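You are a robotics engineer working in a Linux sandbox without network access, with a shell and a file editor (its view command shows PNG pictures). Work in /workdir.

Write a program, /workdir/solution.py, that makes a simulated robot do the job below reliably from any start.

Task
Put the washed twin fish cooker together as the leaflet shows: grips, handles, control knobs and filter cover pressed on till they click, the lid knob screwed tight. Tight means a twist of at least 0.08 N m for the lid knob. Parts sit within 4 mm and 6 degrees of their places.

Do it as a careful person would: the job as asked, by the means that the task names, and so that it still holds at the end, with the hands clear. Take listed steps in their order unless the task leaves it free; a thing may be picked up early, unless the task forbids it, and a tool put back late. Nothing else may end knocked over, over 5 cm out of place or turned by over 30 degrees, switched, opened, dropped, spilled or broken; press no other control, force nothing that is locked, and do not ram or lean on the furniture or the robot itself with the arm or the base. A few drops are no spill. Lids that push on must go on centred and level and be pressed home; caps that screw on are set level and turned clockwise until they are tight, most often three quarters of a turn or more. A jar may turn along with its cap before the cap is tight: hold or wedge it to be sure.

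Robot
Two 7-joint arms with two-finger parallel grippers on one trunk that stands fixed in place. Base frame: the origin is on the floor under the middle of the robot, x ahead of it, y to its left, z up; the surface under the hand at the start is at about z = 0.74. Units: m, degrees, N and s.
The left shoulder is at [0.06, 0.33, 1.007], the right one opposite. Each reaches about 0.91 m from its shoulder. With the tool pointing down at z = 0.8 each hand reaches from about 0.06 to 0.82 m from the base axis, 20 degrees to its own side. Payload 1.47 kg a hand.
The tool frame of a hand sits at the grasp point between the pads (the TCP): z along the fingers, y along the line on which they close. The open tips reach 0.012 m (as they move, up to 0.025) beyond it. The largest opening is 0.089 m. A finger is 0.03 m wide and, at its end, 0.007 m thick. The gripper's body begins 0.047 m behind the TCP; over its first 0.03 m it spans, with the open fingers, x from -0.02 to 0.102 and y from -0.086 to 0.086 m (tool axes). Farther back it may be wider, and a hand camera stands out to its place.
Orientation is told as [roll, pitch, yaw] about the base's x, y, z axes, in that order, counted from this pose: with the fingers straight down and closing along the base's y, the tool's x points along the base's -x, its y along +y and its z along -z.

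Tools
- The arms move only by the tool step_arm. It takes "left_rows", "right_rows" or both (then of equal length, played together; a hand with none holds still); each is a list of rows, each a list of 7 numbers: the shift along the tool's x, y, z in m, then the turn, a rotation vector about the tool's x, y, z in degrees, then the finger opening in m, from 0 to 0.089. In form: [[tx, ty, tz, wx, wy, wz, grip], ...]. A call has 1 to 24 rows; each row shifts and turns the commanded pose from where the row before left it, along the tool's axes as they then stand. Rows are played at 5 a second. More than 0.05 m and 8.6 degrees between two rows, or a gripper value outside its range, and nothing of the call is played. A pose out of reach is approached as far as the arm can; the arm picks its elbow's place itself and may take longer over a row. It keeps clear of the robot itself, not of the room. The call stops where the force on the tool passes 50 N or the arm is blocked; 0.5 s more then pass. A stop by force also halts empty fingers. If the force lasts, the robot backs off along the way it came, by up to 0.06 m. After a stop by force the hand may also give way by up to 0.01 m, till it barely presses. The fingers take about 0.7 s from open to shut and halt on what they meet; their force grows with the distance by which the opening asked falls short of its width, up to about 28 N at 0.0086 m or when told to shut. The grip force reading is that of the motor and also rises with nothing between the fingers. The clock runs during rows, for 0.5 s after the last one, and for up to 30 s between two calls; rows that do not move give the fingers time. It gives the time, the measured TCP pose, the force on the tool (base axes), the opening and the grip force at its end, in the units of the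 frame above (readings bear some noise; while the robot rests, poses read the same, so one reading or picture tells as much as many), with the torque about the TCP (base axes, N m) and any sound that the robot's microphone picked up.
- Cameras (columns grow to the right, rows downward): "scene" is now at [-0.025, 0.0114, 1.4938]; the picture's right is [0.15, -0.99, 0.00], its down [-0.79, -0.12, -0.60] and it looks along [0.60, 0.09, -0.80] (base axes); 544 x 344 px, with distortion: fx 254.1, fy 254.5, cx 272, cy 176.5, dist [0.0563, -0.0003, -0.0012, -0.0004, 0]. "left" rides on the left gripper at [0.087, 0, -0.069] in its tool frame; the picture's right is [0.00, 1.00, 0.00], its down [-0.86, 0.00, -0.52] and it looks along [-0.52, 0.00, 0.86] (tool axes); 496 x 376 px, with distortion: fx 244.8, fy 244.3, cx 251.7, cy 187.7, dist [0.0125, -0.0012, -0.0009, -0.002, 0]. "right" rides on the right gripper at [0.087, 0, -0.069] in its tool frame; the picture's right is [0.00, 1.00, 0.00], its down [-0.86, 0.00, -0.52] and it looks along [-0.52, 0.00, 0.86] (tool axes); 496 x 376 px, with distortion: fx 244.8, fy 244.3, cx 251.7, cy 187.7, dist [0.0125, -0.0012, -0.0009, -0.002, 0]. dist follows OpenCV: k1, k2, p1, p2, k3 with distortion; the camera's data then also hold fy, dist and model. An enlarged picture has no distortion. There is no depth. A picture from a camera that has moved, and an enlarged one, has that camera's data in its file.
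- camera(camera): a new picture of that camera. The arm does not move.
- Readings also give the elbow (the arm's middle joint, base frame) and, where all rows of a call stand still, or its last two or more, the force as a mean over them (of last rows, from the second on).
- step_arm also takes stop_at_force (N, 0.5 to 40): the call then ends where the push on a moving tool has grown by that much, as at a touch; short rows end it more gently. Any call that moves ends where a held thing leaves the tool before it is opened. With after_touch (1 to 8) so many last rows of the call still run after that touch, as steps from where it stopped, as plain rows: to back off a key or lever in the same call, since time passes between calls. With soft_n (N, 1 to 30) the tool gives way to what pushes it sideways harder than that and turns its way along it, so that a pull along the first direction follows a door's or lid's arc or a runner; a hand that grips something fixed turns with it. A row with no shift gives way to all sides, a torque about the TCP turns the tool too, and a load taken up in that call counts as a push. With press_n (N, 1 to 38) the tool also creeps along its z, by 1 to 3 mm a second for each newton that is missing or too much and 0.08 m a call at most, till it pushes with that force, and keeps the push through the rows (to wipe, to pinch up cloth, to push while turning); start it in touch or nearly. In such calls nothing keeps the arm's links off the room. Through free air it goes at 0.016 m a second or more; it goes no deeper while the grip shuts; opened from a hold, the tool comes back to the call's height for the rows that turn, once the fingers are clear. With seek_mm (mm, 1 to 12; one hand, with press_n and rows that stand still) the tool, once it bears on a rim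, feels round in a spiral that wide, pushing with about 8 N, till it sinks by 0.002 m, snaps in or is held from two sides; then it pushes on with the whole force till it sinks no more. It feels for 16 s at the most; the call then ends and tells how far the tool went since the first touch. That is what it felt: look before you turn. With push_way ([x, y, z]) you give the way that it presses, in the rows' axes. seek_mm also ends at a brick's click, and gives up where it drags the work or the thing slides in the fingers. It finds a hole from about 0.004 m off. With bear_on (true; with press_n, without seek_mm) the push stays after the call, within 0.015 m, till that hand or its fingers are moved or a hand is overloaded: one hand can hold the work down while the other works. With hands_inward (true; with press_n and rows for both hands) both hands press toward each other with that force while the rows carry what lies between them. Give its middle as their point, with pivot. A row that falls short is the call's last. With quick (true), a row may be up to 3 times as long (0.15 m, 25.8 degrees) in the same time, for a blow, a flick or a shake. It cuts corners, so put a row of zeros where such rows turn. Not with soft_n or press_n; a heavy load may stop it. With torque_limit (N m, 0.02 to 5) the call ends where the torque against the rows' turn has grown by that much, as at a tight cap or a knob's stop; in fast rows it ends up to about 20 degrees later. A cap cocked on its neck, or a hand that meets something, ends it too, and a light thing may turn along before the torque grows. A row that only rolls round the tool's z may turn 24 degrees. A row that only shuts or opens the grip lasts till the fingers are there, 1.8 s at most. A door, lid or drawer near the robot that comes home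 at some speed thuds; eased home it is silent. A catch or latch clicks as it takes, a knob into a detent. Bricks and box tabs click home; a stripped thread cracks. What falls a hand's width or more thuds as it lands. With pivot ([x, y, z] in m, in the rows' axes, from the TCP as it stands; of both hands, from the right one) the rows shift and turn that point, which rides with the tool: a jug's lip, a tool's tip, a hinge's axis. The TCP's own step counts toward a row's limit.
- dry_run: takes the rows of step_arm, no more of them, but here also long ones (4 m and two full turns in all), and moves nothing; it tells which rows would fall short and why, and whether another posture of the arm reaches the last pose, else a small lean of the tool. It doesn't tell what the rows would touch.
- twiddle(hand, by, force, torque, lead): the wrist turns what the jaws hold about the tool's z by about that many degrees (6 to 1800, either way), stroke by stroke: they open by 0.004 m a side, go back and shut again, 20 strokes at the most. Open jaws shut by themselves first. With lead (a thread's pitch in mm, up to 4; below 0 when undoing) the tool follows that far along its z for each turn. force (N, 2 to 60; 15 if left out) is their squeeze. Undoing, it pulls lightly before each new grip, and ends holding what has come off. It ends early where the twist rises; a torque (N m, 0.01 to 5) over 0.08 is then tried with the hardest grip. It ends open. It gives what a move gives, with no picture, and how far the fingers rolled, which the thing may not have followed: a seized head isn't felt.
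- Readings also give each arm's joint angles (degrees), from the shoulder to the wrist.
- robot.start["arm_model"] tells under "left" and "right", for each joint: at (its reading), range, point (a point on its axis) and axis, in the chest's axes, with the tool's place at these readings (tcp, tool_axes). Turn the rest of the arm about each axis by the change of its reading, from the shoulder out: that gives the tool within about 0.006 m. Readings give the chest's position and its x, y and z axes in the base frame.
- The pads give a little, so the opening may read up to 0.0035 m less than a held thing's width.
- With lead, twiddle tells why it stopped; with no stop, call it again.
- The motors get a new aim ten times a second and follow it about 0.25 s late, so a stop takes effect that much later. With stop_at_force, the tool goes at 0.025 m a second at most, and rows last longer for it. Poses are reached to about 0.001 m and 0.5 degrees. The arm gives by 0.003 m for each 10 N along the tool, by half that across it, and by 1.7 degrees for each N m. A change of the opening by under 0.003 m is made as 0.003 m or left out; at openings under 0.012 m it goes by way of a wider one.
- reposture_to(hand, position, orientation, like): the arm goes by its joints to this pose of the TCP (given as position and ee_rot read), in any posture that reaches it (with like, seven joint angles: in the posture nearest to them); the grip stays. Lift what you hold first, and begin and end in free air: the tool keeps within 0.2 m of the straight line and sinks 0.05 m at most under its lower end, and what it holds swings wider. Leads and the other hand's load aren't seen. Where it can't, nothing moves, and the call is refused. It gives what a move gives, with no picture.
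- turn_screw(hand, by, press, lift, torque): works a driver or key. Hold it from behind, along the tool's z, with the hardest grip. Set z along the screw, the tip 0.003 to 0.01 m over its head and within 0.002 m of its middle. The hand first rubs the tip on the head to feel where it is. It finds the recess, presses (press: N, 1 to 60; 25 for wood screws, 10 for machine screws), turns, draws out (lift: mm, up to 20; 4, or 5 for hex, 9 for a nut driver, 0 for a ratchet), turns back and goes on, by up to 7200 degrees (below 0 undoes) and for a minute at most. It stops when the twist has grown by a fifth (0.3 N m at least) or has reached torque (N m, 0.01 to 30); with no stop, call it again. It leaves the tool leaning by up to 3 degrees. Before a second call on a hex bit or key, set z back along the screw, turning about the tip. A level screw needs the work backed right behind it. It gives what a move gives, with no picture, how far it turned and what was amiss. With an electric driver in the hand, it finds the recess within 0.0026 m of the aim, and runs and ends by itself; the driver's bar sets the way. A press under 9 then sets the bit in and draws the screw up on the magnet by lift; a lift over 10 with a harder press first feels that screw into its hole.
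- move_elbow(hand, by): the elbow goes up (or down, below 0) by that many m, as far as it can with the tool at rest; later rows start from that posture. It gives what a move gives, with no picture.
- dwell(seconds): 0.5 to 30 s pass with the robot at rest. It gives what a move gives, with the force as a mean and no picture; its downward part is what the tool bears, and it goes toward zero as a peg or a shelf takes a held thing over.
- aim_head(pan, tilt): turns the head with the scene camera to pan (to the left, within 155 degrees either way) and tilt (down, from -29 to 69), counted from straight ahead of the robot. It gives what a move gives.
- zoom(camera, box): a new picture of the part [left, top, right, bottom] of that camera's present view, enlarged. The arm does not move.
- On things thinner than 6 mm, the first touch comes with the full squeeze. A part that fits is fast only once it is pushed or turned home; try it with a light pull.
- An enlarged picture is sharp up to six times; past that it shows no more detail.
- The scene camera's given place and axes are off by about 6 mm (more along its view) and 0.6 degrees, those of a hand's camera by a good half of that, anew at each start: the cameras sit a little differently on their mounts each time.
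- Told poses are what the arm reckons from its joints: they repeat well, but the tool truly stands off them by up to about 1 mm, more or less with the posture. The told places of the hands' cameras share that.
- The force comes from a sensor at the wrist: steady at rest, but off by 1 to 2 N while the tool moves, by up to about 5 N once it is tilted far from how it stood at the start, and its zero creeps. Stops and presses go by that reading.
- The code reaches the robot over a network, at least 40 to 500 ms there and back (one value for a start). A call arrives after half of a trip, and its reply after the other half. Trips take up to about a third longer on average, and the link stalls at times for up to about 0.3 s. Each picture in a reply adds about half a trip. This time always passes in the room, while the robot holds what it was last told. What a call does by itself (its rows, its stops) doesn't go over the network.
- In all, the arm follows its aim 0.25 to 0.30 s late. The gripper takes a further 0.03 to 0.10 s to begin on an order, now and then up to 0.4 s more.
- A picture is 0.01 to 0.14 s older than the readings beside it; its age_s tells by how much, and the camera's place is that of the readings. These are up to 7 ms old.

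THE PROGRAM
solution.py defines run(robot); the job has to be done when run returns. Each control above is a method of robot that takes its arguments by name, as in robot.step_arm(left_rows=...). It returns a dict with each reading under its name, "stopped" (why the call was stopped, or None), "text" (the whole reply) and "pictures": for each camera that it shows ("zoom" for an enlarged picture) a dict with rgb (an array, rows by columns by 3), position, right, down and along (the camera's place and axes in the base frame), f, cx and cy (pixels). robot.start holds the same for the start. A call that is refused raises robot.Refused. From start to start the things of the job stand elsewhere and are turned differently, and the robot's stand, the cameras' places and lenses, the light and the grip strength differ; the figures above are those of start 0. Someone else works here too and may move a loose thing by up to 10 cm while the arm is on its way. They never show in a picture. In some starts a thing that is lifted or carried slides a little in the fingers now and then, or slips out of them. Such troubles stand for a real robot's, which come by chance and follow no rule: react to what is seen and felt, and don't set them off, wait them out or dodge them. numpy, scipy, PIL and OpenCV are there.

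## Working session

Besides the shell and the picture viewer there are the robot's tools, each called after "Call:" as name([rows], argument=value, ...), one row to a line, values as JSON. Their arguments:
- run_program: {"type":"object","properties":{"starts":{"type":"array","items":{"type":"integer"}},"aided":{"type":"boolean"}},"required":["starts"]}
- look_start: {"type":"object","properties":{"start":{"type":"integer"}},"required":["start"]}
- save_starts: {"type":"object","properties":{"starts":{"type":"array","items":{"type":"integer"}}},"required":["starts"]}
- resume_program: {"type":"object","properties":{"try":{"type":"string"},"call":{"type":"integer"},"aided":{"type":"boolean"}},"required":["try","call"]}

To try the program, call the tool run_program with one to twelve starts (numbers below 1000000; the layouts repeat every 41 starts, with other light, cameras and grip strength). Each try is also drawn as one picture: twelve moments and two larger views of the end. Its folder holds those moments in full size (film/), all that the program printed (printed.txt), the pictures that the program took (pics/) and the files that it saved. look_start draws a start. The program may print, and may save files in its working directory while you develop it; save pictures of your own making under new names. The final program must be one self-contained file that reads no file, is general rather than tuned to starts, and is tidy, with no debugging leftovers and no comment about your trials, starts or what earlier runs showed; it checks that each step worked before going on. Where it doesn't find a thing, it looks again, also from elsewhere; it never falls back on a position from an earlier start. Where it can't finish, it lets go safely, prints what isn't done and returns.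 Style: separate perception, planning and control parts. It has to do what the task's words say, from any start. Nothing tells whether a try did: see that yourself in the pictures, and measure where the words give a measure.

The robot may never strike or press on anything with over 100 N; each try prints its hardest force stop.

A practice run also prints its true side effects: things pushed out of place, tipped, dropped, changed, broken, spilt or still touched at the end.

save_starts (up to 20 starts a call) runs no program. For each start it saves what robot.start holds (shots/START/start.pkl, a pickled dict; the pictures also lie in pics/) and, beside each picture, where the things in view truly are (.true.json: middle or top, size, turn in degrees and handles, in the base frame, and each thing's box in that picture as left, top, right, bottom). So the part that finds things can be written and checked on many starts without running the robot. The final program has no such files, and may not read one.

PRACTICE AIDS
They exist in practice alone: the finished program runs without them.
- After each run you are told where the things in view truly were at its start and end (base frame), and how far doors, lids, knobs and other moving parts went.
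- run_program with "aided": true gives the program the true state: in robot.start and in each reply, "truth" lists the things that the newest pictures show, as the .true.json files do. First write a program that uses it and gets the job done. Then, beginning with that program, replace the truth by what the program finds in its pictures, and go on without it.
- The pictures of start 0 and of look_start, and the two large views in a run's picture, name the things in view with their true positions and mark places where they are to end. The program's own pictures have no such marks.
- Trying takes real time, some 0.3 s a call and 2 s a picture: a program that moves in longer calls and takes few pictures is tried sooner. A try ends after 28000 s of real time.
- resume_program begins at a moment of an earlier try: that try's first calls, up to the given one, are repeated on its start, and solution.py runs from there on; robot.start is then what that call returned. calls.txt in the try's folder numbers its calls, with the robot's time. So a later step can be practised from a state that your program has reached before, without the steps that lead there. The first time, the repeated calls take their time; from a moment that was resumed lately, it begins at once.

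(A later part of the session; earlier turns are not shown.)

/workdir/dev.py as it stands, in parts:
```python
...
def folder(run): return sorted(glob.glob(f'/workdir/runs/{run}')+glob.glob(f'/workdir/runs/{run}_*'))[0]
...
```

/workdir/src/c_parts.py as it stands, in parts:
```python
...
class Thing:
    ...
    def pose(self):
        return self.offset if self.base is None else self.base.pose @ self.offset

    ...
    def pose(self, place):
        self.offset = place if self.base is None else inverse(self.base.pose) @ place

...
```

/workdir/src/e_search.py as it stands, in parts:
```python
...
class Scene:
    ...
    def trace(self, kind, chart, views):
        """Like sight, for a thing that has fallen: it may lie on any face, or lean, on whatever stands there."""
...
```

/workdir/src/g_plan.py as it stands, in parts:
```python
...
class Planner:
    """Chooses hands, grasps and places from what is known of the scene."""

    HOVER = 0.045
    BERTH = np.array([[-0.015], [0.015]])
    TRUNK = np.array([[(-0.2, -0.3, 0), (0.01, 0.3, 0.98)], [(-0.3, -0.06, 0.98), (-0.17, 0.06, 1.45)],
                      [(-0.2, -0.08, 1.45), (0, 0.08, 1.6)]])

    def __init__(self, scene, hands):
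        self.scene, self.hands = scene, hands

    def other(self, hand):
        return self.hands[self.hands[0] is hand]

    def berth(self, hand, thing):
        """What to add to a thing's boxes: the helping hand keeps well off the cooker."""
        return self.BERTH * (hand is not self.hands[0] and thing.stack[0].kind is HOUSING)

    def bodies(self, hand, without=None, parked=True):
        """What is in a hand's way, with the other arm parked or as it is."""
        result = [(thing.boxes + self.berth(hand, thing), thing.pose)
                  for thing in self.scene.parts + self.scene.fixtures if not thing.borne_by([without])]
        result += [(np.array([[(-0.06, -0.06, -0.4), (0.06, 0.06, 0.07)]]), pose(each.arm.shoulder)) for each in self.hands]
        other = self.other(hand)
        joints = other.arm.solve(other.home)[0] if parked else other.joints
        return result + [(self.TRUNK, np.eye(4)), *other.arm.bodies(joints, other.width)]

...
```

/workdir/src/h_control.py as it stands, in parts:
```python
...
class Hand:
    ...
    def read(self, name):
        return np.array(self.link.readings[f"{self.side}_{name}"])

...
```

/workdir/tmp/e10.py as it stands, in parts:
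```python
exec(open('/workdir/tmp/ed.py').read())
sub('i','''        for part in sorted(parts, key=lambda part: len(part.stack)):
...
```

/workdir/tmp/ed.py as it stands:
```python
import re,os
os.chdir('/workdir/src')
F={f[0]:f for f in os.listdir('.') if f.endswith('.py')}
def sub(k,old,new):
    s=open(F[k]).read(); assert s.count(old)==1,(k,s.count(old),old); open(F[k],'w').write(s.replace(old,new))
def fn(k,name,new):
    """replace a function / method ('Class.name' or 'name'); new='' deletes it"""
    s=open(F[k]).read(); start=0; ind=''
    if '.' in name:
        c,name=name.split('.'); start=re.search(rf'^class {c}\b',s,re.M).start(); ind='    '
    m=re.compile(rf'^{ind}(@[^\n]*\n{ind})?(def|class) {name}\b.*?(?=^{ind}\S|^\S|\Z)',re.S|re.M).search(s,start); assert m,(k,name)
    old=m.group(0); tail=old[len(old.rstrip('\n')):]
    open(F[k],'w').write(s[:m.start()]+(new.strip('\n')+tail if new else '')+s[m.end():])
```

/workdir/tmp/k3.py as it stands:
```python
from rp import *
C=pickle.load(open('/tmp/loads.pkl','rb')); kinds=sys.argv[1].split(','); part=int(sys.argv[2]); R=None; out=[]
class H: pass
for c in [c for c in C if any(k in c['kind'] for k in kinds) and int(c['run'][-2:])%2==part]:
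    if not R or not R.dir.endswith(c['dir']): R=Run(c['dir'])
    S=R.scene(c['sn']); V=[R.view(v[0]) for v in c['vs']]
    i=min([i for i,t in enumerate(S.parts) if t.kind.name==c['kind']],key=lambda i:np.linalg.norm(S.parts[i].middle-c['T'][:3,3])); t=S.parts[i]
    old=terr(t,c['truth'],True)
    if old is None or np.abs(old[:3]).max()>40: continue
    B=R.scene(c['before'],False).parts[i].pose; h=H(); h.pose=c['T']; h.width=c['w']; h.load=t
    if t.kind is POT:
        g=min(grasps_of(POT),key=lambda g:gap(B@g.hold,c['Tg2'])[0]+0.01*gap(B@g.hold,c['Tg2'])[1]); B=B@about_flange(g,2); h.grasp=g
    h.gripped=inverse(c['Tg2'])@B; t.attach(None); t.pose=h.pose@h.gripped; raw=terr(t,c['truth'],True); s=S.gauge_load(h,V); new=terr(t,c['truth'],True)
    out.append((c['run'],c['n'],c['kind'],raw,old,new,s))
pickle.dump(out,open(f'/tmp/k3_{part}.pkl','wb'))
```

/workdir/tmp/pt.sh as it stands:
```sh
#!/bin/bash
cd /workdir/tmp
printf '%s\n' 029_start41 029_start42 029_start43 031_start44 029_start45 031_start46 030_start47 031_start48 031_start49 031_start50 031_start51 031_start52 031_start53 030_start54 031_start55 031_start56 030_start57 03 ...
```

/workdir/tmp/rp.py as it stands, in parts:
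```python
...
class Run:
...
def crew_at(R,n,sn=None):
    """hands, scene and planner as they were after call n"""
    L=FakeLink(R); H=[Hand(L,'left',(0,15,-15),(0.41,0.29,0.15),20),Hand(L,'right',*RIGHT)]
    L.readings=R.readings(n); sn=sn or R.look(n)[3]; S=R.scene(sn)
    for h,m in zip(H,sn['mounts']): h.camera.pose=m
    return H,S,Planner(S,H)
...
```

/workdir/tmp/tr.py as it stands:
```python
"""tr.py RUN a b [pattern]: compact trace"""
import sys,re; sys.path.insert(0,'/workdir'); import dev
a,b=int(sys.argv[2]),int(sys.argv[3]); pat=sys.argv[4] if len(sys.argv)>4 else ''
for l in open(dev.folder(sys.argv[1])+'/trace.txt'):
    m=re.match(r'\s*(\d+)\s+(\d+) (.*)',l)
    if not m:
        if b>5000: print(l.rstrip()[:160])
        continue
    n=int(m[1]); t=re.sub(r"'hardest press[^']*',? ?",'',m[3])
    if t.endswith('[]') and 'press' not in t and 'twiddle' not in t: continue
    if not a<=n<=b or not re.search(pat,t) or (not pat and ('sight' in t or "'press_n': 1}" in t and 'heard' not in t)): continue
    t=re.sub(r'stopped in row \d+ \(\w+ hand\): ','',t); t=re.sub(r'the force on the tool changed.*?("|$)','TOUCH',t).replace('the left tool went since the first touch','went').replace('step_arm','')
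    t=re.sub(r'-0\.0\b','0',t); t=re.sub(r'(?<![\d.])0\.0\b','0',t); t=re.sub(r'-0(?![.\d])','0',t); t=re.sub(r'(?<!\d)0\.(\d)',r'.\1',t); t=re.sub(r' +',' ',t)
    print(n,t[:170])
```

```bash
cd /workdir && cat src/a_geometry.py | sed -n 1,163p | grep -n "^def \|^class \|^[A-Z_, ]* = " ; sed -n '/^class Space/,$p' src/a_geometry.py src/b_shape.py src/f_arm.py | head -90; sed -n '/^class Pinch/,$p' src/c_parts.py
```

```text
23:MM = 0.001
24:UP = np.array([0.0, 0.0, 1.0])
27:def pose(position=(0, 0, 0), rotation=np.eye(3)):
33:def turn(axis, degrees):
38:def flat(x, y, z, yaw=0.0):
43:def inverse(p):
47:def apply(p, points):
51:def shifted(p, shift):
56:def raised(p, height):
60:def nudged(p, step):
65:def difference(a, b):
70:def unit(v):
74:def dot(a, b):
78:def heading(v):
82:def yaw_of(p):
86:def tilt_of(p):
90:def wrapped(degrees, period=360):
94:def stood(p, axis):
100:def gap(a, b):
106:def alike(a, b, distance, angle):
110:def about(point, rotation):
115:def between(a, b, shift=0.015, angle=5.0):
122:class Space:
class Space:
    """Obstacles, given as (boxes, pose). A box is its lowest and its highest corner."""

    def __init__(self, bodies):
        self.centres = np.vstack([apply(place, boxes.mean(1)) for boxes, place in bodies])
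        self.halves = np.vstack([(boxes[:, 1] - boxes[:, 0]) / 2 for boxes, _ in bodies])
        self.axes = np.vstack([np.tile(place[:3, :3], (len(boxes), 1, 1)) for boxes, place in bodies])
        self.extents = (np.abs(self.axes) @ self.halves[..., None])[..., 0]

    def clearance(self, poses, boxes, enough):
        """For each pose the least gap between the boxes and the obstacles, counted up to enough."""
        poses = np.reshape(poses, (-1, 4, 4))
        turned, halves = poses[:, :3, :3].transpose(0, 2, 1), (boxes[:, 1] - boxes[:, 0]) / 2
        centres, extents = boxes.mean(1) @ turned + poses[:, None, :3, 3], halves @ np.abs(turned) + enough
        near = np.flatnonzero(((self.centres + self.extents > (centres - extents).min((0, 1)))
                               & (self.centres - self.extents < (centres + extents).max((0, 1)))).all(1))
        apart = np.abs(centres[:, :, None] - self.centres[near]) - extents[:, :, None] - self.extents[near]
        which, box, other = np.nonzero((apart < 0).all(-1))
        mine, theirs, other = turned[which], self.axes[near[other]].transpose(0, 2, 1), near[other]
        ways = np.concatenate([mine, theirs, np.cross(mine[:, :, None], theirs[:, None]).reshape(-1, 9, 3)], 1)
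        gaps = (np.abs(ways @ (centres[which, box] - self.centres[other])[..., None])
                - np.abs(ways @ mine.transpose(0, 2, 1)) @ halves[box, :, None]
                - np.abs(ways @ self.axes[other]) @ self.halves[other, :, None])[..., 0]
        lengths = np.linalg.norm(ways, axis=2)
        result = np.full(len(poses), enough)
        np.minimum.at(result, which, np.where(lengths > 1e-3, gaps / np.maximum(lengths, 1e-3), -1).max(1))
        return result

    def distance(self, points):
        """How far points are from the nearest obstacle."""
        local = np.einsum("...bi,bij->...bj", points[..., None, :] - self.centres, self.axes)
        outside = np.abs(local) - self.halves
        return (np.linalg.norm(np.maximum(outside, 0), axis=-1) + np.minimum(outside.max(-1), 0)).min(-1)

    def tops(self, points, margin, below):
        """The height of what stands within the margin of points that are seen from above. What hangs higher is left out."""
        result = np.zeros(np.shape(points)[:-1])
        for i in np.flatnonzero(self.centres[:, 2] - self.extents[:, 2] < below):
            local, level = (points[..., :2] - self.centres[i, :2]) @ self.axes[i, :2], np.linalg.norm(self.axes[i, :2], axis=0)
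            over = (np.abs(local) < self.halves[i] + margin * level).all(-1)
            result[over] = np.maximum(result[over], self.centres[i, 2] + self.extents[i, 2])
        return result

# ======================================================================================
# Models: what each thing looks like, the room it takes, where it is held and where it goes
# ======================================================================================

DARK, GREY, LIGHT, RED, ORANGE, BLUE, WOOD = range(7)
SHINY = 2


def rectangle(x0, x1, y0, y1, corner=0.0):
    """A counter-clockwise outline, with rounded corners if asked."""
    if not corner:
        return np.array([(x1, y1), (x0, y1), (x0, y0), (x1, y0)], float)
    centres = rectangle(x0 + corner, x1 - corner, y0 + corner, y1 - corner)
    angles = np.radians(90 * np.arange(4)[:, None] + np.linspace(0, 90, 4))
    return (centres[:, None] + corner * np.stack([np.cos(angles), np.sin(angles)], -1)).reshape(-1, 2)


def centred(width, depth, corner=0.0, x=0.0, y=0.0):
    return rectangle(x - width / 2, x + width / 2, y - depth / 2, y + depth / 2, corner)


def circle(radius, x=0.0, y=0.0, count=24):
    angles = np.linspace(0, 2 * np.pi, count, endpoint=False)
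    return np.c_[x + radius * np.cos(angles), y + radius * np.sin(angles)]


class Shape:
    """Points along a thing's edges, coloured spots, and boxes that fill it. Given in mm, kept in m.

    A point lies on the axis of its edge's rounding and knows the two faces that meet there.
    Its shade is +1 where the thing is darker than what shows beyond the edge, -1 where it is
    lighter, 0 where that depends on the light, and SHINY where glints leave only the hue to go by.
    """

    def __init__(self, spacing):
        self.spacing = spacing
        self.rows = np.zeros((0, 15))
        self.boxes = np.zeros((0, 2, 3))
        self.spots, self.colours = np.zeros((0, 3)), np.zeros(0, int)

    def line(self, start, end, face_a, face_b, radius=0.0, shade=0, crease=False):
        start, end = np.asarray(start, float), np.asarray(end, float)
        count = max(1, int(np.linalg.norm(end - start) / self.spacing + 0.537))
        points = start + (np.arange(count)[:, None] + 0.5) / count * (end - start)
        rest = np.r_[unit(end - start), face_a, face_b, radius * MM, shade, crease]
        self.rows = np.vstack([self.rows, np.c_[points * MM, np.tile(rest, (count, 1))]])

class Pinch:
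    """Two opposite faces for the pads, in mm. At yaw 0 they face along the thing's y, at roll 90 along its z.

    A slanted pinch holds a heavy thing by its flange, with the outer fingertip as a prop under it.
    """
    centre: tuple
    yaw: float
    width: float
    length: float
    height: float
    slant: float = 0.0
    roll: float = 0.0

    def offset(self, other):
        """How far it lies from another pinch, or from that one's mirror image if they are slanted."""
        return np.abs(self.centre) - np.abs(other.centre) if self.slant else np.subtract(self.centre, other.centre)


def round_pinches(z, diameter, height):
    return [Pinch((0, 0, z), yaw, diameter, 4, height) for yaw in range(0, 180, 30)]


def box_pinches(z, width, depth, height):
    """Across the middle of a box both ways, and near the ends of its long sides."""
    ends = [(side * (width / 2 - 12), 0, 0, depth) for side in (-1, 1) if width > 50]
    ends += [(0, side * (depth / 2 - 12), 90, width) for side in (-1, 1) if depth > 50]
    return ([Pinch((0, 0, z), 0, depth, min(width, 30), height), Pinch((0, 0, z), 90, width, min(depth, 30), height)]
            + [Pinch((x, y, z), yaw, across, 24, height) for x, y, yaw, across in ends])


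def tumbled(roll, pitch):
    return turn((0, 1, 0), pitch) @ turn((1, 0, 0), roll)


@dataclass(eq=False)
class Kind:
    """A sort of thing. The period is the turn after which it is the same again.

    The rests are the turns about its x axis in which it may lie, the tumbles the further turns about x and y in which
    it may end after a fall. After the turns of its twins it has the same outline, and only its mark tells them apart.
    The yaws are a range that it is known to face in. It may come on a stand.
    """
    name: str
    shape: Shape
    period: float
    pinches: list = ()
    count: int = 1
    rests: tuple = (0,)
    tumbles: tuple = ()
    twins: tuple = ((0, 180),)
    mark: object = None
    floors: tuple = (MAT_TOP, TABLE_TOP)
    yaws: tuple = ()
    pointer: bool = False
    fixed: bool = False
    stand: object = None

    def at_rest(self, place):
        """The pose turned into the nearest attitude in which the thing can lie on a level surface."""
        up, angles = place[2, :3], np.radians(self.rests)[:, None]
        ups = np.vstack([np.cos(angles) * UP + np.sin(angles) * unit(up * (1, 1, 0)), np.eye(3), -np.eye(3)])
        return stood(place, ups[(ups @ up).argmax()])

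    def turned_like(self, place, other):
        """Of the poses in which the thing is the same as in the place, the one that is nearest to the other pose."""
        yaw = yaw_of(inverse(place) @ other)
        return place @ flat(0, 0, 0, yaw - wrapped(yaw, self.period))

    def look_alikes(self, place):
        """The pose, and those in which the thing has the same outline."""
        middle = (self.shape.boxes[:, 0].min(0) + self.shape.boxes[:, 1].max(0)) / 2
        return [place] + [place @ about(middle, tumbled(*twin)) for twin in self.twins if self.mark]


TABLE = Kind("table", slab_shape(800, 1500, 30, WOOD), 180, fixed=True)
WIDE_MAT = Kind("wide mat", slab_shape(370, 450, 8, LIGHT), 180, count=2, floors=(TABLE_TOP,), yaws=(-15, 15), fixed=True)
NARROW_MAT = Kind("narrow mat", slab_shape(109, 439, 8, BLUE), 180, floors=(TABLE_TOP,), yaws=(-15, 15), fixed=True)
LEAFLET = Kind("leaflet", slab_shape(420, 297, 2, LIGHT), 360, rests=(60,), floors=(TABLE_TOP,), yaws=(-130, -50), fixed=True)
WALL = Kind("wall", block_shape((-1500, 1500, -1000, -750, -710, 1500), (400, 650, -1000, 1500, -710, 1500)), 360)
UNSEEN = Kind("unseen things", block_shape((-400, 400, -750, 750, 30, 210), (220, 400, -750, 750, 210, 300)), 360)
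FINGERS = Kind("fingers", fingers_shape(), 360)
POINTER = Kind("pointer", mark_shape(17, 1, rectangle(-1, 1, -13, -3)), 360)
PIN_HOLES = Kind("pin holes", mark_shape(0, 1, circle(4.9, 0, -25), circle(4.9, 0, 25)), 180)
SHAFT_HOLE = Kind("shaft hole", mark_shape(0, 1, circle(4.4)), ROUND)
SOCKET = Kind("socket", mark_shape(0, 1, centred(9.8, 16.2, 0, 0, 45.3)), 360)
SLOTS = Kind("slots", mark_shape(12, -1, *[centred(4.3, 38.3, 0, x) for x in (-17.4, 0, 17.4)]), 180)
MOUTH = Kind("mouth", mark_shape(40, 0, centred(27.6, 37.3)), 180)
STAND = Kind("heater stand", block_shape((-68, 68, 61, 115, 0, 64)), 360)
HOUSING = Kind("housing", housing_shape(), 360, floors=(TABLE_TOP,))
POT = Kind("pot", pot_shape(), 180, [Pinch((x, y, 81.4), yaw, 14, 30, 14, -25)
                                     for x, y, yaw in ((0, 87.3, 0), (0, -87.3, 180), (107.3, 0, -90), (-107.3, 0, 90))])
HEATER = Kind("heater", heater_shape(), 360, [Pinch((0, 88, 113), 0, 48, 30, 30)], tumbles=((-38, 0),), stand=STAND)
LID = Kind("lid", lid_shape(), 360, [Pinch((0, 22, 20), 90, 66, 30, 18)])
GUARD = Kind("guard", guard_shape(), 180, [Pinch((0, 0, 47), 90, 4, 30, 24)])
BASKET = Kind("basket", basket_shape(), 360, [Pinch((0, -61, 73), 90, 24, 30, 20)], 2)
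HANDLE = Kind("handle", handle_shape(), 360,
              [Pinch((0, 45, 9), 90, 24, 30, 18), Pinch((0, 8, 9), 90, 22, 30, 16), Pinch((0, -30, 9), 90, 22, 30, 16),
               Pinch((0, -30, 9), 90, 15.5, 30, 22, roll=90)], 2, tumbles=((0, 90), (0, -90), (180, 0)), mark=SOCKET)
GRIP = Kind("side grip", grip_shape(), 180, box_pinches(12, 24, 84, 24) + [Pinch((0, y, 12), 90, 24, 24, 23, roll=90) for y in (-30, 30)],
            2, tumbles=((0, 90), (180, 0)), twins=((0, 90), (0, 180), (0, 270)), mark=PIN_HOLES)
COVER = Kind("filter cover", cover_shape(), 180, box_pinches(6, 74, 58, 12), tumbles=((180, 0),), mark=SLOTS)
CUP = Kind("drip cup", cup_shape(), 180, box_pinches(31, 33, 43, 18) + box_pinches(9, 33, 43, 18),
           tumbles=((90, 0), (0, 90), (180, 0)), twins=((90, 0), (180, 0), (270, 0)), mark=MOUTH)
GREASE_FILTER = Kind("grease filter", filter_shape(LIGHT), 180, box_pinches(5.5, 57, 41, 7))
CHARCOAL_FILTER = Kind("charcoal filter", filter_shape(DARK), 180, box_pinches(5.5, 57, 41, 7))
RED_KNOB, WHITE_KNOB = (Kind(name, knob_shape(colour), 360, round_pinches(8.5, 30, 17), tumbles=((90, 0), (180, 0)),
                             mark=SHAFT_HOLE, pointer=True) for name, colour in (("red knob", RED), ("white knob", LIGHT)))
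LID_KNOB = Kind("lid knob", lid_knob_shape(), ROUND, round_pinches(21.5, 34, 13) + round_pinches(7.5, 18, 15),
                rests=(0, 180, 62))
PARTS = [HOUSING, POT, HEATER, LID, GUARD, BASKET, HANDLE, COVER, GRIP, CUP, CHARCOAL_FILTER, GREASE_FILTER,
         RED_KNOB, WHITE_KNOB, LID_KNOB]

BULKY, FLOATING = (POT, HEATER, GUARD, BASKET, LID), (POT, GUARD, BASKET, LID)
RESTS, CLICKS, SCREWS = "rests", "clicks", "screws"


@dataclass(frozen=True)
class Step:
    """One part and its seat in the frame of its base, in mm.

    At entry over the seat it meets pins or a rim. Where the fingers can't follow, it is let go at drop over the seat.
    """
    part: Kind
    base: Kind
    seat: tuple
    entry: float
    joint: str = RESTS
    which: int = 0
    drop: float = 0.0

    @property
    def hover(self):
        return (self.entry - self.drop + 10) * MM


STEPS = [
    Step(CUP, HOUSING, (141.5, 70, 64), 16),
    Step(GRIP, HOUSING, (-140, -20, 90), 13, CLICKS),
    Step(GRIP, HOUSING, (140, -20, 90), 13, CLICKS),
    Step(POT, HOUSING, (0, 0, 28), 30),
    Step(HEATER, HOUSING, (0, 44, 32), 20),
    Step(RED_KNOB, HEATER, (-38, 88, 128), 10, CLICKS),
    Step(WHITE_KNOB, HEATER, (38, 88, 128), 10, CLICKS),
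    Step(GUARD, HOUSING, (0, -5, 46), 5),
    Step(BASKET, HOUSING, (-53, -10, 49), 5),
    Step(BASKET, HOUSING, (53, -10, 49), 5),
    Step(HANDLE, BASKET, (0, -133, 83), 11, CLICKS, 0),
    Step(HANDLE, BASKET, (0, -133, 83), 11, CLICKS, 1),
    Step(LID, POT, (0, 0, 93), 7),
    Step(GREASE_FILTER, LID, (0, 22, 10.6), 18.3, drop=17),
    Step(CHARCOAL_FILTER, LID, (0, 22, 19.6), 9.3, drop=8),
    Step(LID_KNOB, LID, (0, -42, 11), 11, SCREWS),
    Step(COVER, LID, (0, 22, 22), 7, CLICKS),
]

DOWN = pose(rotation=np.diag([-1.0, 1.0, -1.0]))
WIDEST = 0.089


def tip_reach(opening):
    """How far the fingertips stand beyond the TCP."""
    return np.interp(opening / MM, (0, 15, 30, 45, 60, 75, 89), (24.4, 25.3, 25.2, 23.7, 21.5, 17.4, 12.6)) * MM


def gripper_boxes(opening):
    """The gripper in the tool's frame. The first two boxes are the pads."""
    tip, half = tip_reach(opening) / MM, opening / 2 / MM
    pairs = [(15, half, half + 7.5, tip - 40, tip), (9, half + 7, half + 12, tip - 40, tip - 8),
             (14, half, half + 22, tip - 62, tip - 33), (9, 40, 58 + 0.63 * half, -92, -42)]
    boxes = [(-x, x, *sorted((side * y0, side * y1)), z0, z1) for x, y0, y1, z0, z1 in pairs for side in (-1, 1)]
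    boxes += [(-24, 24, -52, 52, -150, -47), (-53, -24, -20, 20, -122, -82), (24, 72, -8, 8, -125, -75),
              (68, 104, -15, 15, -98, -55), (-48, 48, -48, 48, -260, -150)]
    return np.reshape(boxes, (-1, 3, 2)).transpose(0, 2, 1) * MM


class Thing:
    """One thing in the room. It moves along with its base, which is another thing, a hand or None.

    Its seat is where it belongs in the frame of its base, once it has been mounted.
    """

    def __init__(self, kind, place):
        self.kind, self.base, self.offset = kind, None, place
        self.seat, self.failed = None, []

    @property
    def pose(self):
        return self.offset if self.base is None else self.base.pose @ self.offset

    @pose.setter
    def pose(self, place):
        self.offset = place if self.base is None else inverse(self.base.pose) @ place

    @property
    def boxes(self):
        return self.kind.shape.boxes

    @property
    def hull(self):
        """One box round all of its boxes."""
        return np.array([[self.boxes[:, 0].min(0), self.boxes[:, 1].max(0)]])

    @property
    def corners(self):
        return apply(self.pose, corners(self.boxes).reshape(-1, 3))

    @property
    def middle(self):
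        points = self.corners
        return (points.min(0) + points.max(0)) / 2

    @property
    def bottom(self):
        return self.lowest(self.pose)

    def lowest(self, place):
        return apply(place, corners(self.boxes))[..., 2].min()

    def grounded(self, place, floor):
        return raised(place, floor - self.lowest(place))

    @property
    def stack(self):
        """The things that bear this one, from the lowest on, and itself."""
        return (self.base.stack if isinstance(self.base, Thing) else []) + [self]

    @property
    def due(self):
        """Where a mounted thing is when it and all that bears it are in their seats."""
        return self.base.due @ self.seat if self.base else self.pose

    def attach(self, base):
        place, self.base = self.pose, base
        self.pose = place

    @contextlib.contextmanager
    def supposed_at(self, place):
        base, offset = self.base, self.offset
        self.base, self.offset = None, place
        try:
            yield
        finally:
            self.base, self.offset = base, offset

    def borne_by(self, things, firmly=False):
        """The first of the things that is this one or bears it, if any. A floating part isn't borne firmly."""
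        if self in things:
            return self
        if isinstance(self.base, Thing) and not (firmly and self.kind in FLOATING):
            return self.base.borne_by(things, firmly)
        return None

    def failures(self, grasp):
        """A cost for being like the grasps that have failed on it."""
        return sum(3 * (gap(grasp.hold, hold)[1] < 25) for hold in self.failed)


def merged(thing, riders):
    """One kind for a thing together with what is mounted on it."""
    shape = Shape(0)
    for rider in riders:
        part, place = rider.kind.shape, inverse(thing.pose) @ rider.pose
        ways = (part.rows[:, 3:12].reshape(-1, 3) @ place[:3, :3].T).reshape(-1, 9)
        shape.rows = np.vstack([shape.rows, np.c_[apply(place, part.rows[:, :3]), ways, part.rows[:, 12:]]])
        shape.boxes = np.vstack([shape.boxes, np.sort(apply(place, part.boxes), 1)])
    return Kind(thing.kind.name, shape, 360, floors=thing.kind.floors)
```

```bash
cd /workdir && sed -n '/^def gripper_boxes/,/^class /p' src/*.py; sed -n '/^def tip_reach/,/^$/p' src/*.py; sed -n '/^class Arm/,/def solve/p' src/f_arm.py;  sed -n '/def balls/,$p' src/f_arm.py | head -40; cat tmp/plantest.py
```

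```text
def gripper_boxes(opening):
    """The gripper in the tool's frame. The first two boxes are the pads."""
    tip, half = tip_reach(opening) / MM, opening / 2 / MM
    pairs = [(15, half, half + 7.5, tip - 40, tip), (9, half + 7, half + 12, tip - 40, tip - 8),
             (14, half, half + 22, tip - 62, tip - 33), (9, 40, 58 + 0.63 * half, -92, -42)]
    boxes = [(-x, x, *sorted((side * y0, side * y1)), z0, z1) for x, y0, y1, z0, z1 in pairs for side in (-1, 1)]
    boxes += [(-24, 24, -52, 52, -150, -47), (-53, -24, -20, 20, -122, -82), (24, 72, -8, 8, -125, -75),
              (68, 104, -15, 15, -98, -55), (-48, 48, -48, 48, -260, -150)]
    return np.reshape(boxes, (-1, 3, 2)).transpose(0, 2, 1) * MM


class Thing:
def tip_reach(opening):
    """How far the fingertips stand beyond the TCP."""
    return np.interp(opening / MM, (0, 15, 30, 45, 60, 75, 89), (24.4, 25.3, 25.2, 23.7, 21.5, 17.4, 12.6)) * MM

class Arm:
    """The kinematics of one arm, taken from the robot's own description.

    The swivels are how far its elbow may be swung to the left from straight up, the best first.
    """

    BALL = 0.057

    def __init__(self, start, side, swivels):
        self.swivels = swivels
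        description = start["arm_model"][side]
        chest = pose(start["chest position"], np.array(start["chest axes"]).T)
        self.limits = np.array(description["range"], float) + (8, -8)
        self.limits[3] += (-8, 0)
        points = apply(chest, description["point"])
        axes = unit(np.array(description["axis"]) @ chest[:3, :3].T)
        undo = np.eye(4)
        for i, reading in enumerate(description["at"]):
            points[i], axes[i] = apply(undo, points[i]), undo[:3, :3] @ axes[i]
            undo = about(points[i], turn(axes[i], -reading)) @ undo
        self.points, self.axes, self.shoulder = points, axes, points[0]
        self.twists = np.zeros((7, 4, 4))
        self.twists[:, :3, :3], self.twists[:, :3, 3] = np.cross(np.eye(3), axes[:, None]), np.cross(points, axes)
        self.stretched = undo @ chest @ pose(description["tcp"], np.array(description["tool_axes"]).T)
        self.sense = np.sign(axes[:, 1] + axes[:, 2])
        self.upper, self.fore = (points[3] - points[0])[::2], (points[4] - points[3])[::2]
        self.hand = (self.stretched[:3, 3] - points[4])[::2]
        inward = -np.sign(self.shoulder[1])
        halts = [self.facing_out(self.shoulder + (ahead, inward * aside, 0.12), 25)
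                 for ahead, aside in ((0.42, 0.1), (0.38, 0.28), (0.55, 0.2))]
        self.vias = [np.array([0, 0, 0, 100, 0, 70, 0]), *self.solve(halts)[0]]

    def links(self, joints):
        """How each link is moved from the stretched posture, for rows of joint angles."""
        angles = np.radians(np.atleast_2d(joints))[..., None, None]
        moves = np.eye(4) + np.sin(angles) * self.twists + (1 - np.cos(angles)) * (self.twists @ self.twists)
        for i in range(1, 7):
            moves[:, i] = moves[:, i - 1] @ moves[:, i]
        return moves

    def tools(self, joints):
        return self.links(joints)[:, 6] @ self.stretched

    def balls(self, joints):
        """The middles of balls that cover the elbow, the forearm and the wrist."""
        elbow, wrist, across = self.points[3], self.points[4], self.axes[3]
        marks = [(3, elbow + share * (wrist - elbow) + side * width * across)
                 for share, width in ((0, 0.08), (0, 0), (0.25, 0.04), (0.5, 0.01)) for side in (-1, 1)]
        marks += [(4, wrist + side * 0.05 * across - back * UP) for side in (-1, 1) for back in (0, 0.08)]
        marks += [(5, self.points[6] - 0.07 * UP)]
        moves = self.links(joints)
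        return np.stack([moves[:, link, :3] @ np.r_[point, 1] for link, point in marks], 1)

    def bodies(self, joints, opening):
        """Boxes along the arm and its gripper, as (boxes, pose)."""
        balls = self.balls(joints)[0]
        balls = np.vstack([balls, np.linspace(self.shoulder, balls[:2].mean(0), 4, endpoint=False)])
        return [(np.stack([balls - 0.05, balls + 0.05], 1), np.eye(4)), (gripper_boxes(opening), self.tools(joints)[0])]

    def allows(self, joints):
        return ((joints > self.limits[:, 0]) & (joints < self.limits[:, 1])).all(-1)

    def track(self, joints, tools):
        """The postures that the arm passes through when rows take it along the poses: it moves its joints least."""
        result = []
        for goal in tools:
            for _ in range(2):
                moves = self.links(joints)[0]
                tool = moves[6] @ self.stretched
                axes = (moves[:, :3, :3] @ self.axes[..., None])[..., 0]
                points = (moves[:, :3, :3] @ self.points[..., None])[..., 0] + moves[:, :3, 3]
                jacobian = np.c_[np.cross(axes, tool[:3, 3] - points), axes].T
                step = jacobian.T @ np.linalg.solve(jacobian @ jacobian.T + 1e-5 * np.eye(6), difference(goal, tool))
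                joints = joints + np.degrees(step)
            result.append(joints)
        return np.array(result)

    def solve(self, tools, swivel=None):
    def balls(self, joints):
        """The middles of balls that cover the elbow, the forearm and the wrist."""
        elbow, wrist, across = self.points[3], self.points[4], self.axes[3]
        marks = [(3, elbow + share * (wrist - elbow) + side * width * across)
                 for share, width in ((0, 0.08), (0, 0), (0.25, 0.04), (0.5, 0.01)) for side in (-1, 1)]
        marks += [(4, wrist + side * 0.05 * across - back * UP) for side in (-1, 1) for back in (0, 0.08)]
        marks += [(5, self.points[6] - 0.07 * UP)]
        moves = self.links(joints)
        return np.stack([moves[:, link, :3] @ np.r_[point, 1] for link, point in marks], 1)

    def bodies(self, joints, opening):
        """Boxes along the arm and its gripper, as (boxes, pose)."""
        balls = self.balls(joints)[0]
        balls = np.vstack([balls, np.linspace(self.shoulder, balls[:2].mean(0), 4, endpoint=False)])
        return [(np.stack([balls - 0.05, balls + 0.05], 1), np.eye(4)), (gripper_boxes(opening), self.tools(joints)[0])]

    def allows(self, joints):
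        return ((joints > self.limits[:, 0]) & (joints < self.limits[:, 1])).all(-1)

    def track(self, joints, tools):
        """The postures that the arm passes through when rows take it along the poses: it moves its joints least."""
        result = []
        for goal in tools:
            for _ in range(2):
                moves = self.links(joints)[0]
                tool = moves[6] @ self.stretched
                axes = (moves[:, :3, :3] @ self.axes[..., None])[..., 0]
                points = (moves[:, :3, :3] @ self.points[..., None])[..., 0] + moves[:, :3, 3]
                jacobian = np.c_[np.cross(axes, tool[:3, 3] - points), axes].T
                step = jacobian.T @ np.linalg.solve(jacobian @ jacobian.T + 1e-5 * np.eye(6), difference(goal, tool))
                joints = joints + np.degrees(step)
            result.append(joints)
        return np.array(result)

    def solve(self, tools, swivel=None):
        """The postures for tool poses, and the reach that is left to spare in each."""
        swivel = np.radians(self.swivels[0] if swivel is None else swivel)
        tools = np.reshape(tools, (-1, 4, 4))
        forward = tools[:, :3, 2]
        heel = tools[:, :3, 3] - self.hand[1] * forward
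"""python plantest.py RUN.. : plan every step offline from the surveyed state, with routes as at run time"""
from rp import *
SK=[]
class Fake(Hand):
    pose=property(lambda s:s._p); joints=property(lambda s:s._q); width=property(lambda s:s._w)
    def at(s,legs): s._p,s._q=legs[-1].tools[-1],legs[-1].joints[-1]
def setup(R,sn):
    H,S,P=crew_at(R,0,sn)
    for h in H: h.__class__=Fake; h._p=h.home; h._q=h.arm.solve(h.home)[0][0]; h._w=WIDEST
    return H,S,P
def go(P,h,goal,log):
    r=P.router(h); legs=None
    if h.load:
        t=time.time(); legs=r.skimming(h.joints,h.pose,goal); SK.append((h.load.kind.name,legs,r,time.time()-t))
        if not legs: log.append('NOSKIM')
    legs=legs or r.route(h.joints,h.pose,goal)
    if not legs:
        legs=r.detour(h.joints,h.pose,goal); log.append('DETOUR' if legs else 'NOROUTE')
    if legs: h.at(legs)
    else: h._p=goal; h._q=h.arm.solve(goal)[0][0]
def play(H,S,P,steps=STEPS,mounted=None):
    mounted=mounted or []; out=[]
    for step in steps:
        base=[t for t in S.all(HOUSING)+mounted if t.kind is step.base][step.which]
        th=min((t for t in S.all(step.part) if t not in mounted),key=lambda t:np.linalg.norm(t.middle-H[0].arm.shoulder))
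        seat=base.pose@pose(np.array(step.seat)*MM); log=[]; t0=time.time()
        for moves in range(5):
            try: p=P.transfer(th,step,seat,moves<2)
            except Setback as e: log.append('FAIL '+str(e)[:14]); break
            h=p.hand; o=P.other(h); log.append(h.side[0]+('' if p.final else 'p' if p.taken_by else 's')+('%d'%(180-tilt_of(th.pose@p.grasp.hold)) if tilt_of(th.pose@p.grasp.hold)<150 else ''))
            if not alike(o.pose,o.home,.01,5): go(P,o,o.home,log)
            h._w=p.opening; g=th.pose@p.grasp.hold; hv=pose((0,0,-P.HOVER)); go(P,h,g@hv,log)
            h._q=h.arm.track(h._q,between(g@hv,g))[-1]; h._p=g; h._w=p.grasp.width; h.hold(th)
            if p.taken_by:
                go(P,h,p.place@p.grasp.hold,log); h.hold(None); o._w=p.taken_by.width+.012
                go(P,o,th.pose@p.taken_by.hold@pose((0,0,-.1)),log); g=th.pose@p.taken_by.hold; o._q=o.arm.track(o._q,between(o._p,g))[-1]; o._p=g; o.hold(th)
                g=h._p@pose((0,0,-.1)); h._q=h.arm.track(h._q,between(h._p,g))[-1]; h._p=g; go(P,h,h.home,log)
                p=P.standing(o,th,[(0,p.taken_by,o._w)],step,P.seatings(th,step,seat)); h=o
                if not p: log.append('FAIL stand'); o.hold(None); break
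            go(P,h,raised(p.place,step.hover if p.final else .02)@p.grasp.hold,log); h.hold(None); th.pose=p.place
            g=p.place@p.grasp.seated@hv; h._q=h.arm.track(h._q,between(h._p,g))[-1]; h._p=g; h._w=min(p.opening,p.grasp.width+.008)
            if p.final: break
        else: log.append('FAIL loop')
        th.attach(base); th.offset=th.seat=pose(np.array(step.seat)*MM); mounted.append(th)
        if th.kind in FLOATING and not P.regrip([th]): log.append('NOREGRIP')
        if th.kind is COVER:
            log+=['NOREGRIP '+t.kind.name for t in mounted if t.kind in(HANDLE,COVER) and not P.regrip([t])]
        out.append('+'.join(log)+(f'({time.time()-t0:.0f}s)' if time.time()-t0>8 else ''))
    return out
def surveyed(r):
    R=Run(r); H,S,P=setup(R,first_state(R))
    return R,H,S,P
if __name__=='__main__':
    for r in sys.argv[1:]:
        R,H,S,P=surveyed(r); print(r[-2:],' '.join(play(H,S,P)),flush=True)
        if len(sys.argv)==2:
            ims=[]
            for name,legs,r,t in SK:
                g=np.indices((200,170)).transpose(1,2,0)[::-1,::-1]*(0.004,0.007)+(0.15,-0.45)
                im=cv2.cvtColor((np.clip((r.space.tops(g,0,1.02)-0.70)/0.22,0,1)*255).astype('u1'),cv2.COLOR_GRAY2BGR)
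                for l in legs or []:
                    for p,b in zip((l.tools@np.r_[r.pivot,1])[:,:3],l.tools):
                        z=apply(b@r.load[1],corners(r.load[0]))[...,2].min()-0.74
                        cv2.circle(im,(int(169-(p[1]+0.45)/0.007),int(199-(p[0]-0.15)/0.004)),1,(0,int(255*(1-min(z/0.15,1))),int(255*min(z/0.15,1))),-1)
                cv2.putText(im,f'{name} {t:.1f}',(2,12),0,0.4,(255,255,0)); ims.append(im)
            tile(ims,8)
```

```bash
cd /workdir && cat > tmp/e1.py <<'EOF'
exec(open('/workdir/tmp/ed.py').read())
sub('g','''        result += [(np.array([[(-0.06, -0.06, -0.4), (0.06, 0.06, 0.07)]]), pose(each.arm.shoulder)) for each in self.hands]
''','''        result += [(self.SHOULDER, pose(each.arm.shoulder)) for each in self.hands]
''')
sub('g','''                      [(-0.2, -0.08, 1.45), (0, 0.08, 1.6)]])
''','''                      [(-0.2, -0.08, 1.45), (0, 0.08, 1.6)]])
    SHOULDER = np.array([[(-x, -y, low), (x, y, 0.07)]
                         for x, y, low in ((0.06, 0.06, -0.4), (0.115, 0.045, -0.1), (0.088, 0.088, -0.1), (0.045, 0.115, -0.1))])
''')
EOF
python tmp/e1.py; python - <<'EOF'
import sys; sys.path.insert(0,'/workdir/tmp')
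from rp import *
R=Run('038_start142')
H,S,P=crew_at(R,100)
a=H[0].arm
print(a.points.round(3)); print(a.axes.round(2))
for l in open(R.dir+'/trace.txt'):
    if 'STEP 3' in l or 'STEP 4' in l or 'SETBACK' in l or 'limit' in l or 'STRESS' in l: print(l.strip()[:200])
EOF
```

```text
[[ 0.06   0.33   1.007]
 [ 0.06   0.33   1.007]
 [ 0.06   0.33   1.3  ]
 [ 0.113  0.33   1.3  ]
 [ 0.035  0.33   1.642]
 [ 0.035  0.33   1.642]
 [-0.041  0.33   1.739]]
[[ 0.  0. -1.]
 [-0.  1.  0.]
 [-0.  0. -1.]
 [-0.  1. -0.]
 [-0. -0. -1.]
 [-0.  1. -0.]
 [-0. -0. -1.]]
54   136 STRESS drip cup (269 644 771)y159t0
56   142 SETBACK stress: the held thing left the tool
209   416 STEP 3 pot real 824s
227   454 SETBACK the pot met something on its way in
285   564 SETBACK the pot met something on its way in
288   572    > step_arm  (291.2 511.8 985.7) F [3.0, 3.0, -5.7] w 14.0 ['the left upper arm leant on something, up to 26 N', 'stopped in row 6 (left hand): the force on the tool passed its limit at 51
288   572 SETBACK the left hand was stopped in row 6 (left hand): the force on the tool passed its limit at 51 N (the readings are from after the stop); the commanded pose is now the measured one
350   716 STEP 4 heater real 1146s
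435   876 STRESS white knob (550 791 772)y-51t0
437   879 SETBACK stress: the held thing left the tool
536  1058 STRESS guard (547 -406 1133)y2t5
538  1062 SETBACK stress: the held thing left the tool
609  1194 SETBACK the left hand was stopped in row 12 (left hand): the held thing left the tool; the commanded pose is now the measured one
719  1414 STRESS handle (407 29 857)y-31t3
721  1418 SETBACK stress: the held thing left the tool
1161  2363 STRESS filter cover (690 -279 768)y0t0
1163  2369 SETBACK stress: the held thing left the tool
```

```bash
cd /workdir && cat > tmp/e1.py <<'EOF'
exec(open('/workdir/tmp/ed.py').read())
sub('g','''(x, y, 0.07)]
''','''(x, y, 0.12)]
''')
EOF
python tmp/e1.py; cd tmp; time bash pt.sh; python plantest.py 038_start142 038_start166
```

```text
Still running in the background as job /tmp/bash_jobs.1000/97984a938d54 (pid 14548).
```

```bash
cd /workdir/tmp && cat k2.py k3.sh; ls -d /workdir/*/03[78]_* 2>/dev/null | head -3; python - <<'EOF'
import sys; sys.path.insert(0,'/workdir')
import dev
print(dev.folder('038_start166'))
EOF
```

```text
"""in-hand knob gauges: collect cases"""
from rp import *
C=[]
for d in sorted(glob.glob('/workdir/runs/03[18]_*')):
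    R=Run(d.split('/')[-1]); prev=None
    for i,(tag,n,vs,sn) in enumerate(R.looks):
        if tag in('load red knob','load white knob','load pot','load handle','load side grip','load filter cover','load drip cup','load lid knob','load heater'):
            if prev and prev[0]==tag and n-prev[1]<12: prev=tag,n; continue
            prev=tag,n; V=[R.view(v[0]) for v in vs]; side=V[0].side
            g=max(m for m in range(n) if R.C[m][0]=='step_arm' and R.C[m][1].get(side+'_rows') and len(R.C[m][1][side+'_rows'])==1 and R.C[m][1][side+'_rows'][0][6]==0)
            before=[l for l in R.looks if l[1]<g][-1][3]
            C.append(dict(run=d[-3:],n=n,kind=tag[5:],sn=sn,before=before,g=g,Tg=tool_of(R.readings(g-1),side),Tg2=tool_of(R.readings(g),side),T=tool_of(R.readings(n),side),w=V[0].width,truth=R.truth(n),side=side,dir=d.split('/')[-1],vs=vs))
pickle.dump(C,open('/tmp/loads.pkl','wb')); print(len(C))
export OMP_NUM_THREADS=1 OPENBLAS_NUM_THREADS=1; python k3.py "$1" 0 & python k3.py "$1" 1; wait
python - <<'E'
import pickle,numpy as np
o=sum((pickle.load(open(f'/tmp/k3_{i}.pkl','rb')) for i in(0,1)),[]); f=lambda v:' '.join(f'{x:.0f}' for x in v)
for k in sorted({x[2] for x in o}):
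    print(k,sum(x[2]==k for x in o),*[n+' rms '+' '.join(f'{v:.1f}' for v in np.sqrt(np.mean([x[j]**2 for x in o if x[2]==k and abs(x[j][4])<30],0))) for n,j in(('raw',3),('| old',4),('| new',5))])
for r,n,k,raw,old,new,s in o:
    if (np.abs(new[:3]).max()>2.6 or np.abs(new[3:]).max()>2.6) and abs(new[4])<30: print(r,n,k,'raw',f(raw),'| old',f(old),'| new',f(new),f'{s:.2f}')
E
/workdir/runs/037_start123
/workdir/runs/037_start124
/workdir/runs/037_start125
/workdir/runs/038_start166
```

```bash
cd /workdir/tmp && python tr.py 038_start166 0 5000 'STEP 6|STEP 7' ; 
```

```text
219 STEP 6 white knob real 872s
247 STEP 7 guard real 934s
```

```bash
cd /workdir/tmp && python tr.py 038_start166 219 247; cd ../runs; for d in 037_* 038_*; do echo -n "$d: "; grep -h "gauge \(red\|white\) knob" $d/trace.txt | sed 's/.*gauge \(red\|white\) knob.*ERR([^)]*)\(y[-0-9]*\).*due ([^)]*)\[[^ ]* [^ ]* \([^]]*\)\]/\1 err \2 due \3;/' | tr '\n' ' '; echo; done
```

```text
219  gauge housing .61 (.4 -.4 0)[0 0 -.1]ERR(1 -1 1)y0t0/0
219  gauge pot .91 (-.2 .3 0)[0 0 .1]ERR(1 0 0)y0t0/0 due (-1.2 -.5 0)[0 0 -.5]
219  gauge heater .59 (.4 -.1 0)[.1 -.1 0]ERR(1 1 0)y1t0/0 due (.3 .3 0)[0 0 .3]
219  gauge red knob .74 (.1 -.5 0)[0 0 1.2]ERR(1 0 0)y0t0/0 due (-.4 .6 0)[0 0 1.5]
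219 STEP 6 white knob real 872s
219  plan left FINAL hold (0 0 30)y-120t180 tilt 0 open 52/30 to (567 149 900)y168t0 1.9s
224  measure white knob .70 (355 881 748)y80t0 (-.2 -.6 0)[0 0 -.1] ERR(0 1 0)y0t0/0
226  gripped 29.5 28.0 [.2, 0, .5]
226  skim len .90/.76 1.0s
231  load .34 (-.1 0 -.1)[0 0 -3.4] ERR(1 1 -3)y6t0/1
231  near heater .66 (.1 .6 0)[0 0 -.3]ERR(1 2 0)y1t0/0 due (.4 -.3 0)[0 0 .1]
235  load .36 (0 0 0)[0 0 .1] ERR(1 1 -3)y7t0/1
235  near heater .61 (.1 .8 0)[0 0 -.3]ERR(1 2 0)y1t0/0 due (.4 -.5 0)[0 0 0]
236  > (567.1 149.5 928.4) F [.1, .1, 1.0] w 29.5 ["TOUCH]
236  landed True (0 -.5 -1.2)[-.1 .1 -.3]
237  > {'press_n': 24} (566.5 149.7 926.6) F [.7, -.2, 24.9] w 29.5 ['heard: snap']
247  gauge housing .61 (-.3 .5 0)[0 0 -.1]ERR(1 0 1)y-1t0/0
247  gauge pot .91 (.2 -.3 0)[0 0 .1]ERR(0 0 0)y0t0/0 due (-1.4 -.2 0)[0 0 -.3]
247  gauge heater .59 (.2 .1 0)[0 0 -.1]ERR(0 1 0)y1t0/0 due (.2 .2 0)[0 0 .2]
247  gauge white knob .78 (.1 -.4 0)[0 0 -7.1]ERR(0 0 0)y1t0/0 due (-.4 .7 .1)[0 0 -6.9]
247 STEP 7 guard real 934s
247  plan right stage hold (0 0 60)y-90t180 tilt 0 open 26/4 to (325 200 740)y90t0 7.5s
037_start123:  224   440   gauge red knob 0.79 (0.4 -0.2 0.0)[-0.0 -0.0 0.9] due (-0.7 0.8 0.0)[0.0 -0.0 1.0]  253   488   gauge white knob 0.72 (0.2 -0.7 0.0)[0.0 0.0 0.8] due (-0.5 0.9 0.0)[0.0 -0.0 1.2] 
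037_start124:  236   421   gauge red knob 0.71 (0.2 -0.4 0.0)[0.0 0.0 -0.8] due (-0.4 0.5 0.1)[0.0 -0.0 -1.0]  281   489   gauge white knob 0.73 (-0.2 -0.6 0.0)[0.0 0.0 -1.0] due (-0.1 0.5 0.1)[0.0 -0.0 -1.3] 
037_start125:  269   484   gauge red knob 0.65 (-0.1 -0.5 0.0)[-0.0 -0.0 3.9] due (-0.4 0.1 -0.0)[-0.0 0.0 4.3]  298   533   gauge white knob 0.67 (-0.0 -0.4 0.0)[0.0 -0.0 -3.4] due (-0.2 0.5 0.1)[0.0 0.0 -3.0] 
037_start126: 
037_start127:  234   416   gauge red knob 0.76 (0.0 0.2 0.0)[0.0 -0.0 -0.8] due (0.0 0.6 0.0)[-0.0 -0.0 -1.2]  265   464   gauge white knob 0.72 (0.2 0.6 0.0)[-0.0 -0.0 -0.3] due (0.1 0.3 0.0)[-0.0 -0.0 -0.7] 
037_start128:  231   452   gauge red knob 0.69 (0.6 0.1 0.0)[-0.0 -0.0 -1.0] due (-0.7 1.0 0.0)[0.0 -0.0 -1.9]  263   507   gauge white knob 0.64 (1.0 -0.2 0.0)[0.0 0.0 -0.2] due (-0.4 0.3 0.0)[0.0 0.0 -1.1] 
037_start129:  200   437   gauge red knob 0.75 (0.2 -0.4 0.0)[0.0 -0.0 -1.4] due (-0.1 0.3 0.0)[-0.0 0.0 -1.1]  230   497   gauge white knob 0.78 (0.1 -0.2 0.0)[0.0 -0.0 -0.5] due (0.0 0.2 0.1)[0.0 -0.0 -0.4] 
037_start130:  275   491   gauge red knob 0.72 (-0.2 0.2 0.0)[-0.0 -0.0 -0.1] due (0.3 0.7 0.0)[0.0 -0.0 -1.0]  325   570   gauge white knob 0.67 (0.5 -0.1 0.0)[-0.0 -0.0 -0.2] due (0.4 0.5 0.0)[0.0 -0.0 -1.2] 
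037_start131:  206   371   gauge red knob 0.75 (-0.3 0.0 0.0)[-0.0 0.0 1.0] due (-0.0 0.4 0.0)[0.0 -0.0 0.8]  240   423   gauge white knob 0.70 (0.2 -0.0 0.0)[-0.0 0.0 -1.6] due (0.0 0.8 0.0)[0.0 -0.0 -1.8] 
037_start132:  235   484   gauge red knob 0.74 (0.1 0.2 0.0)[-0.0 -0.0 1.5] due (-0.6 0.6 0.0)[0.0 0.0 1.5]  267   543   gauge white knob 0.72 (0.7 -0.0 0.0)[0.0 -0.0 0.2] due (-0.2 0.6 0.0)[-0.0 0.0 0.1] 
037_start133:  260   523   gauge red knob 0.73 (0.2 -0.2 0.0)[0.0 -0.0 -1.1] due (-0.5 0.5 0.0)[-0.0 0.0 -1.0]  308   608   gauge white knob 0.72 (0.1 -0.4 0.0)[0.0 -0.0 -0.3] due (-0.3 1.0 0.1)[-0.0 0.0 -0.1] 
037_start134:  288   514   gauge red knob 0.76 (-0.2 -0.0 0.0)[-0.0 0.0 2.6] due (-0.3 0.8 -0.0)[0.0 -0.0 2.4]  471   814   gauge white knob 0.72 (0.2 -0.4 0.0)[-0.0 0.0 0.8] due (-0.6 0.9 0.0)[0.0 -0.0 0.4] 
038_start135: red err y0 due -0.3; white err y0 due -0.0; 
038_start136:  338   601   gauge red knob 0.76 (1.2 0.4 0.0)[0.0 -0.0 -1.6] due (-0.6 0.7 0.0)[0.0 0.0 -1.2] white err y-1 due 1.3; 
038_start137:  230   467   gauge red knob 0.77 (0.4 0.4 0.0)[-0.0 -0.0 -0.8] due (-1.2 0.5 0.0)[-0.0 0.0 -1.0] white err y0 due 2.0; 
038_start138:  216   397   gauge red knob 0.74 (-0.1 -0.0 0.0)[-0.0 0.0 1.1] due (0.6 -0.2 0.0)[0.0 -0.0 1.0]  246   445   gauge white knob 0.69 (0.1 -0.0 0.0)[-0.0 0.0 -0.2] due (0.7 -0.1 0.0)[0.0 -0.0 -0.4] 
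038_start139:  777  1482   gauge red knob 0.76 (0.2 -0.3 0.0)[-0.0 -0.0 0.5] due (-0.3 0.4 0.0)[0.0 -0.0 0.1] white err y-0 due 1.1; 
038_start140: red err y-0 due 0.0; white err y-0 due -0.1; 
038_start141:  214   426   gauge red knob 0.70 (-0.1 0.1 0.0)[-0.0 0.0 -0.7] due (-0.3 0.6 0.0)[-0.0 -0.0 -1.3] white err y-0 due -1.4; 
038_start142:  424   849   gauge red knob 0.75 (-0.3 0.1 0.0)[-0.0 -0.0 -0.3] due (0.2 1.1 0.0)[0.0 -0.0 -0.7] white err y-0 due -1.2; 
038_start164:  367   665   gauge red knob 0.78 (0.2 0.4 0.0)[0.0 -0.0 1.2] due (-0.3 0.8 0.0)[0.0 0.0 1.8] white err y-1 due 0.8; 
038_start165: red err y-0 due 3.4; white err y0 due -0.1; 
038_start166: red err y0 due 1.5; white err y1 due -6.9; 
038_start167: red err y0 due 2.2; white err y1 due -2.1; 
```

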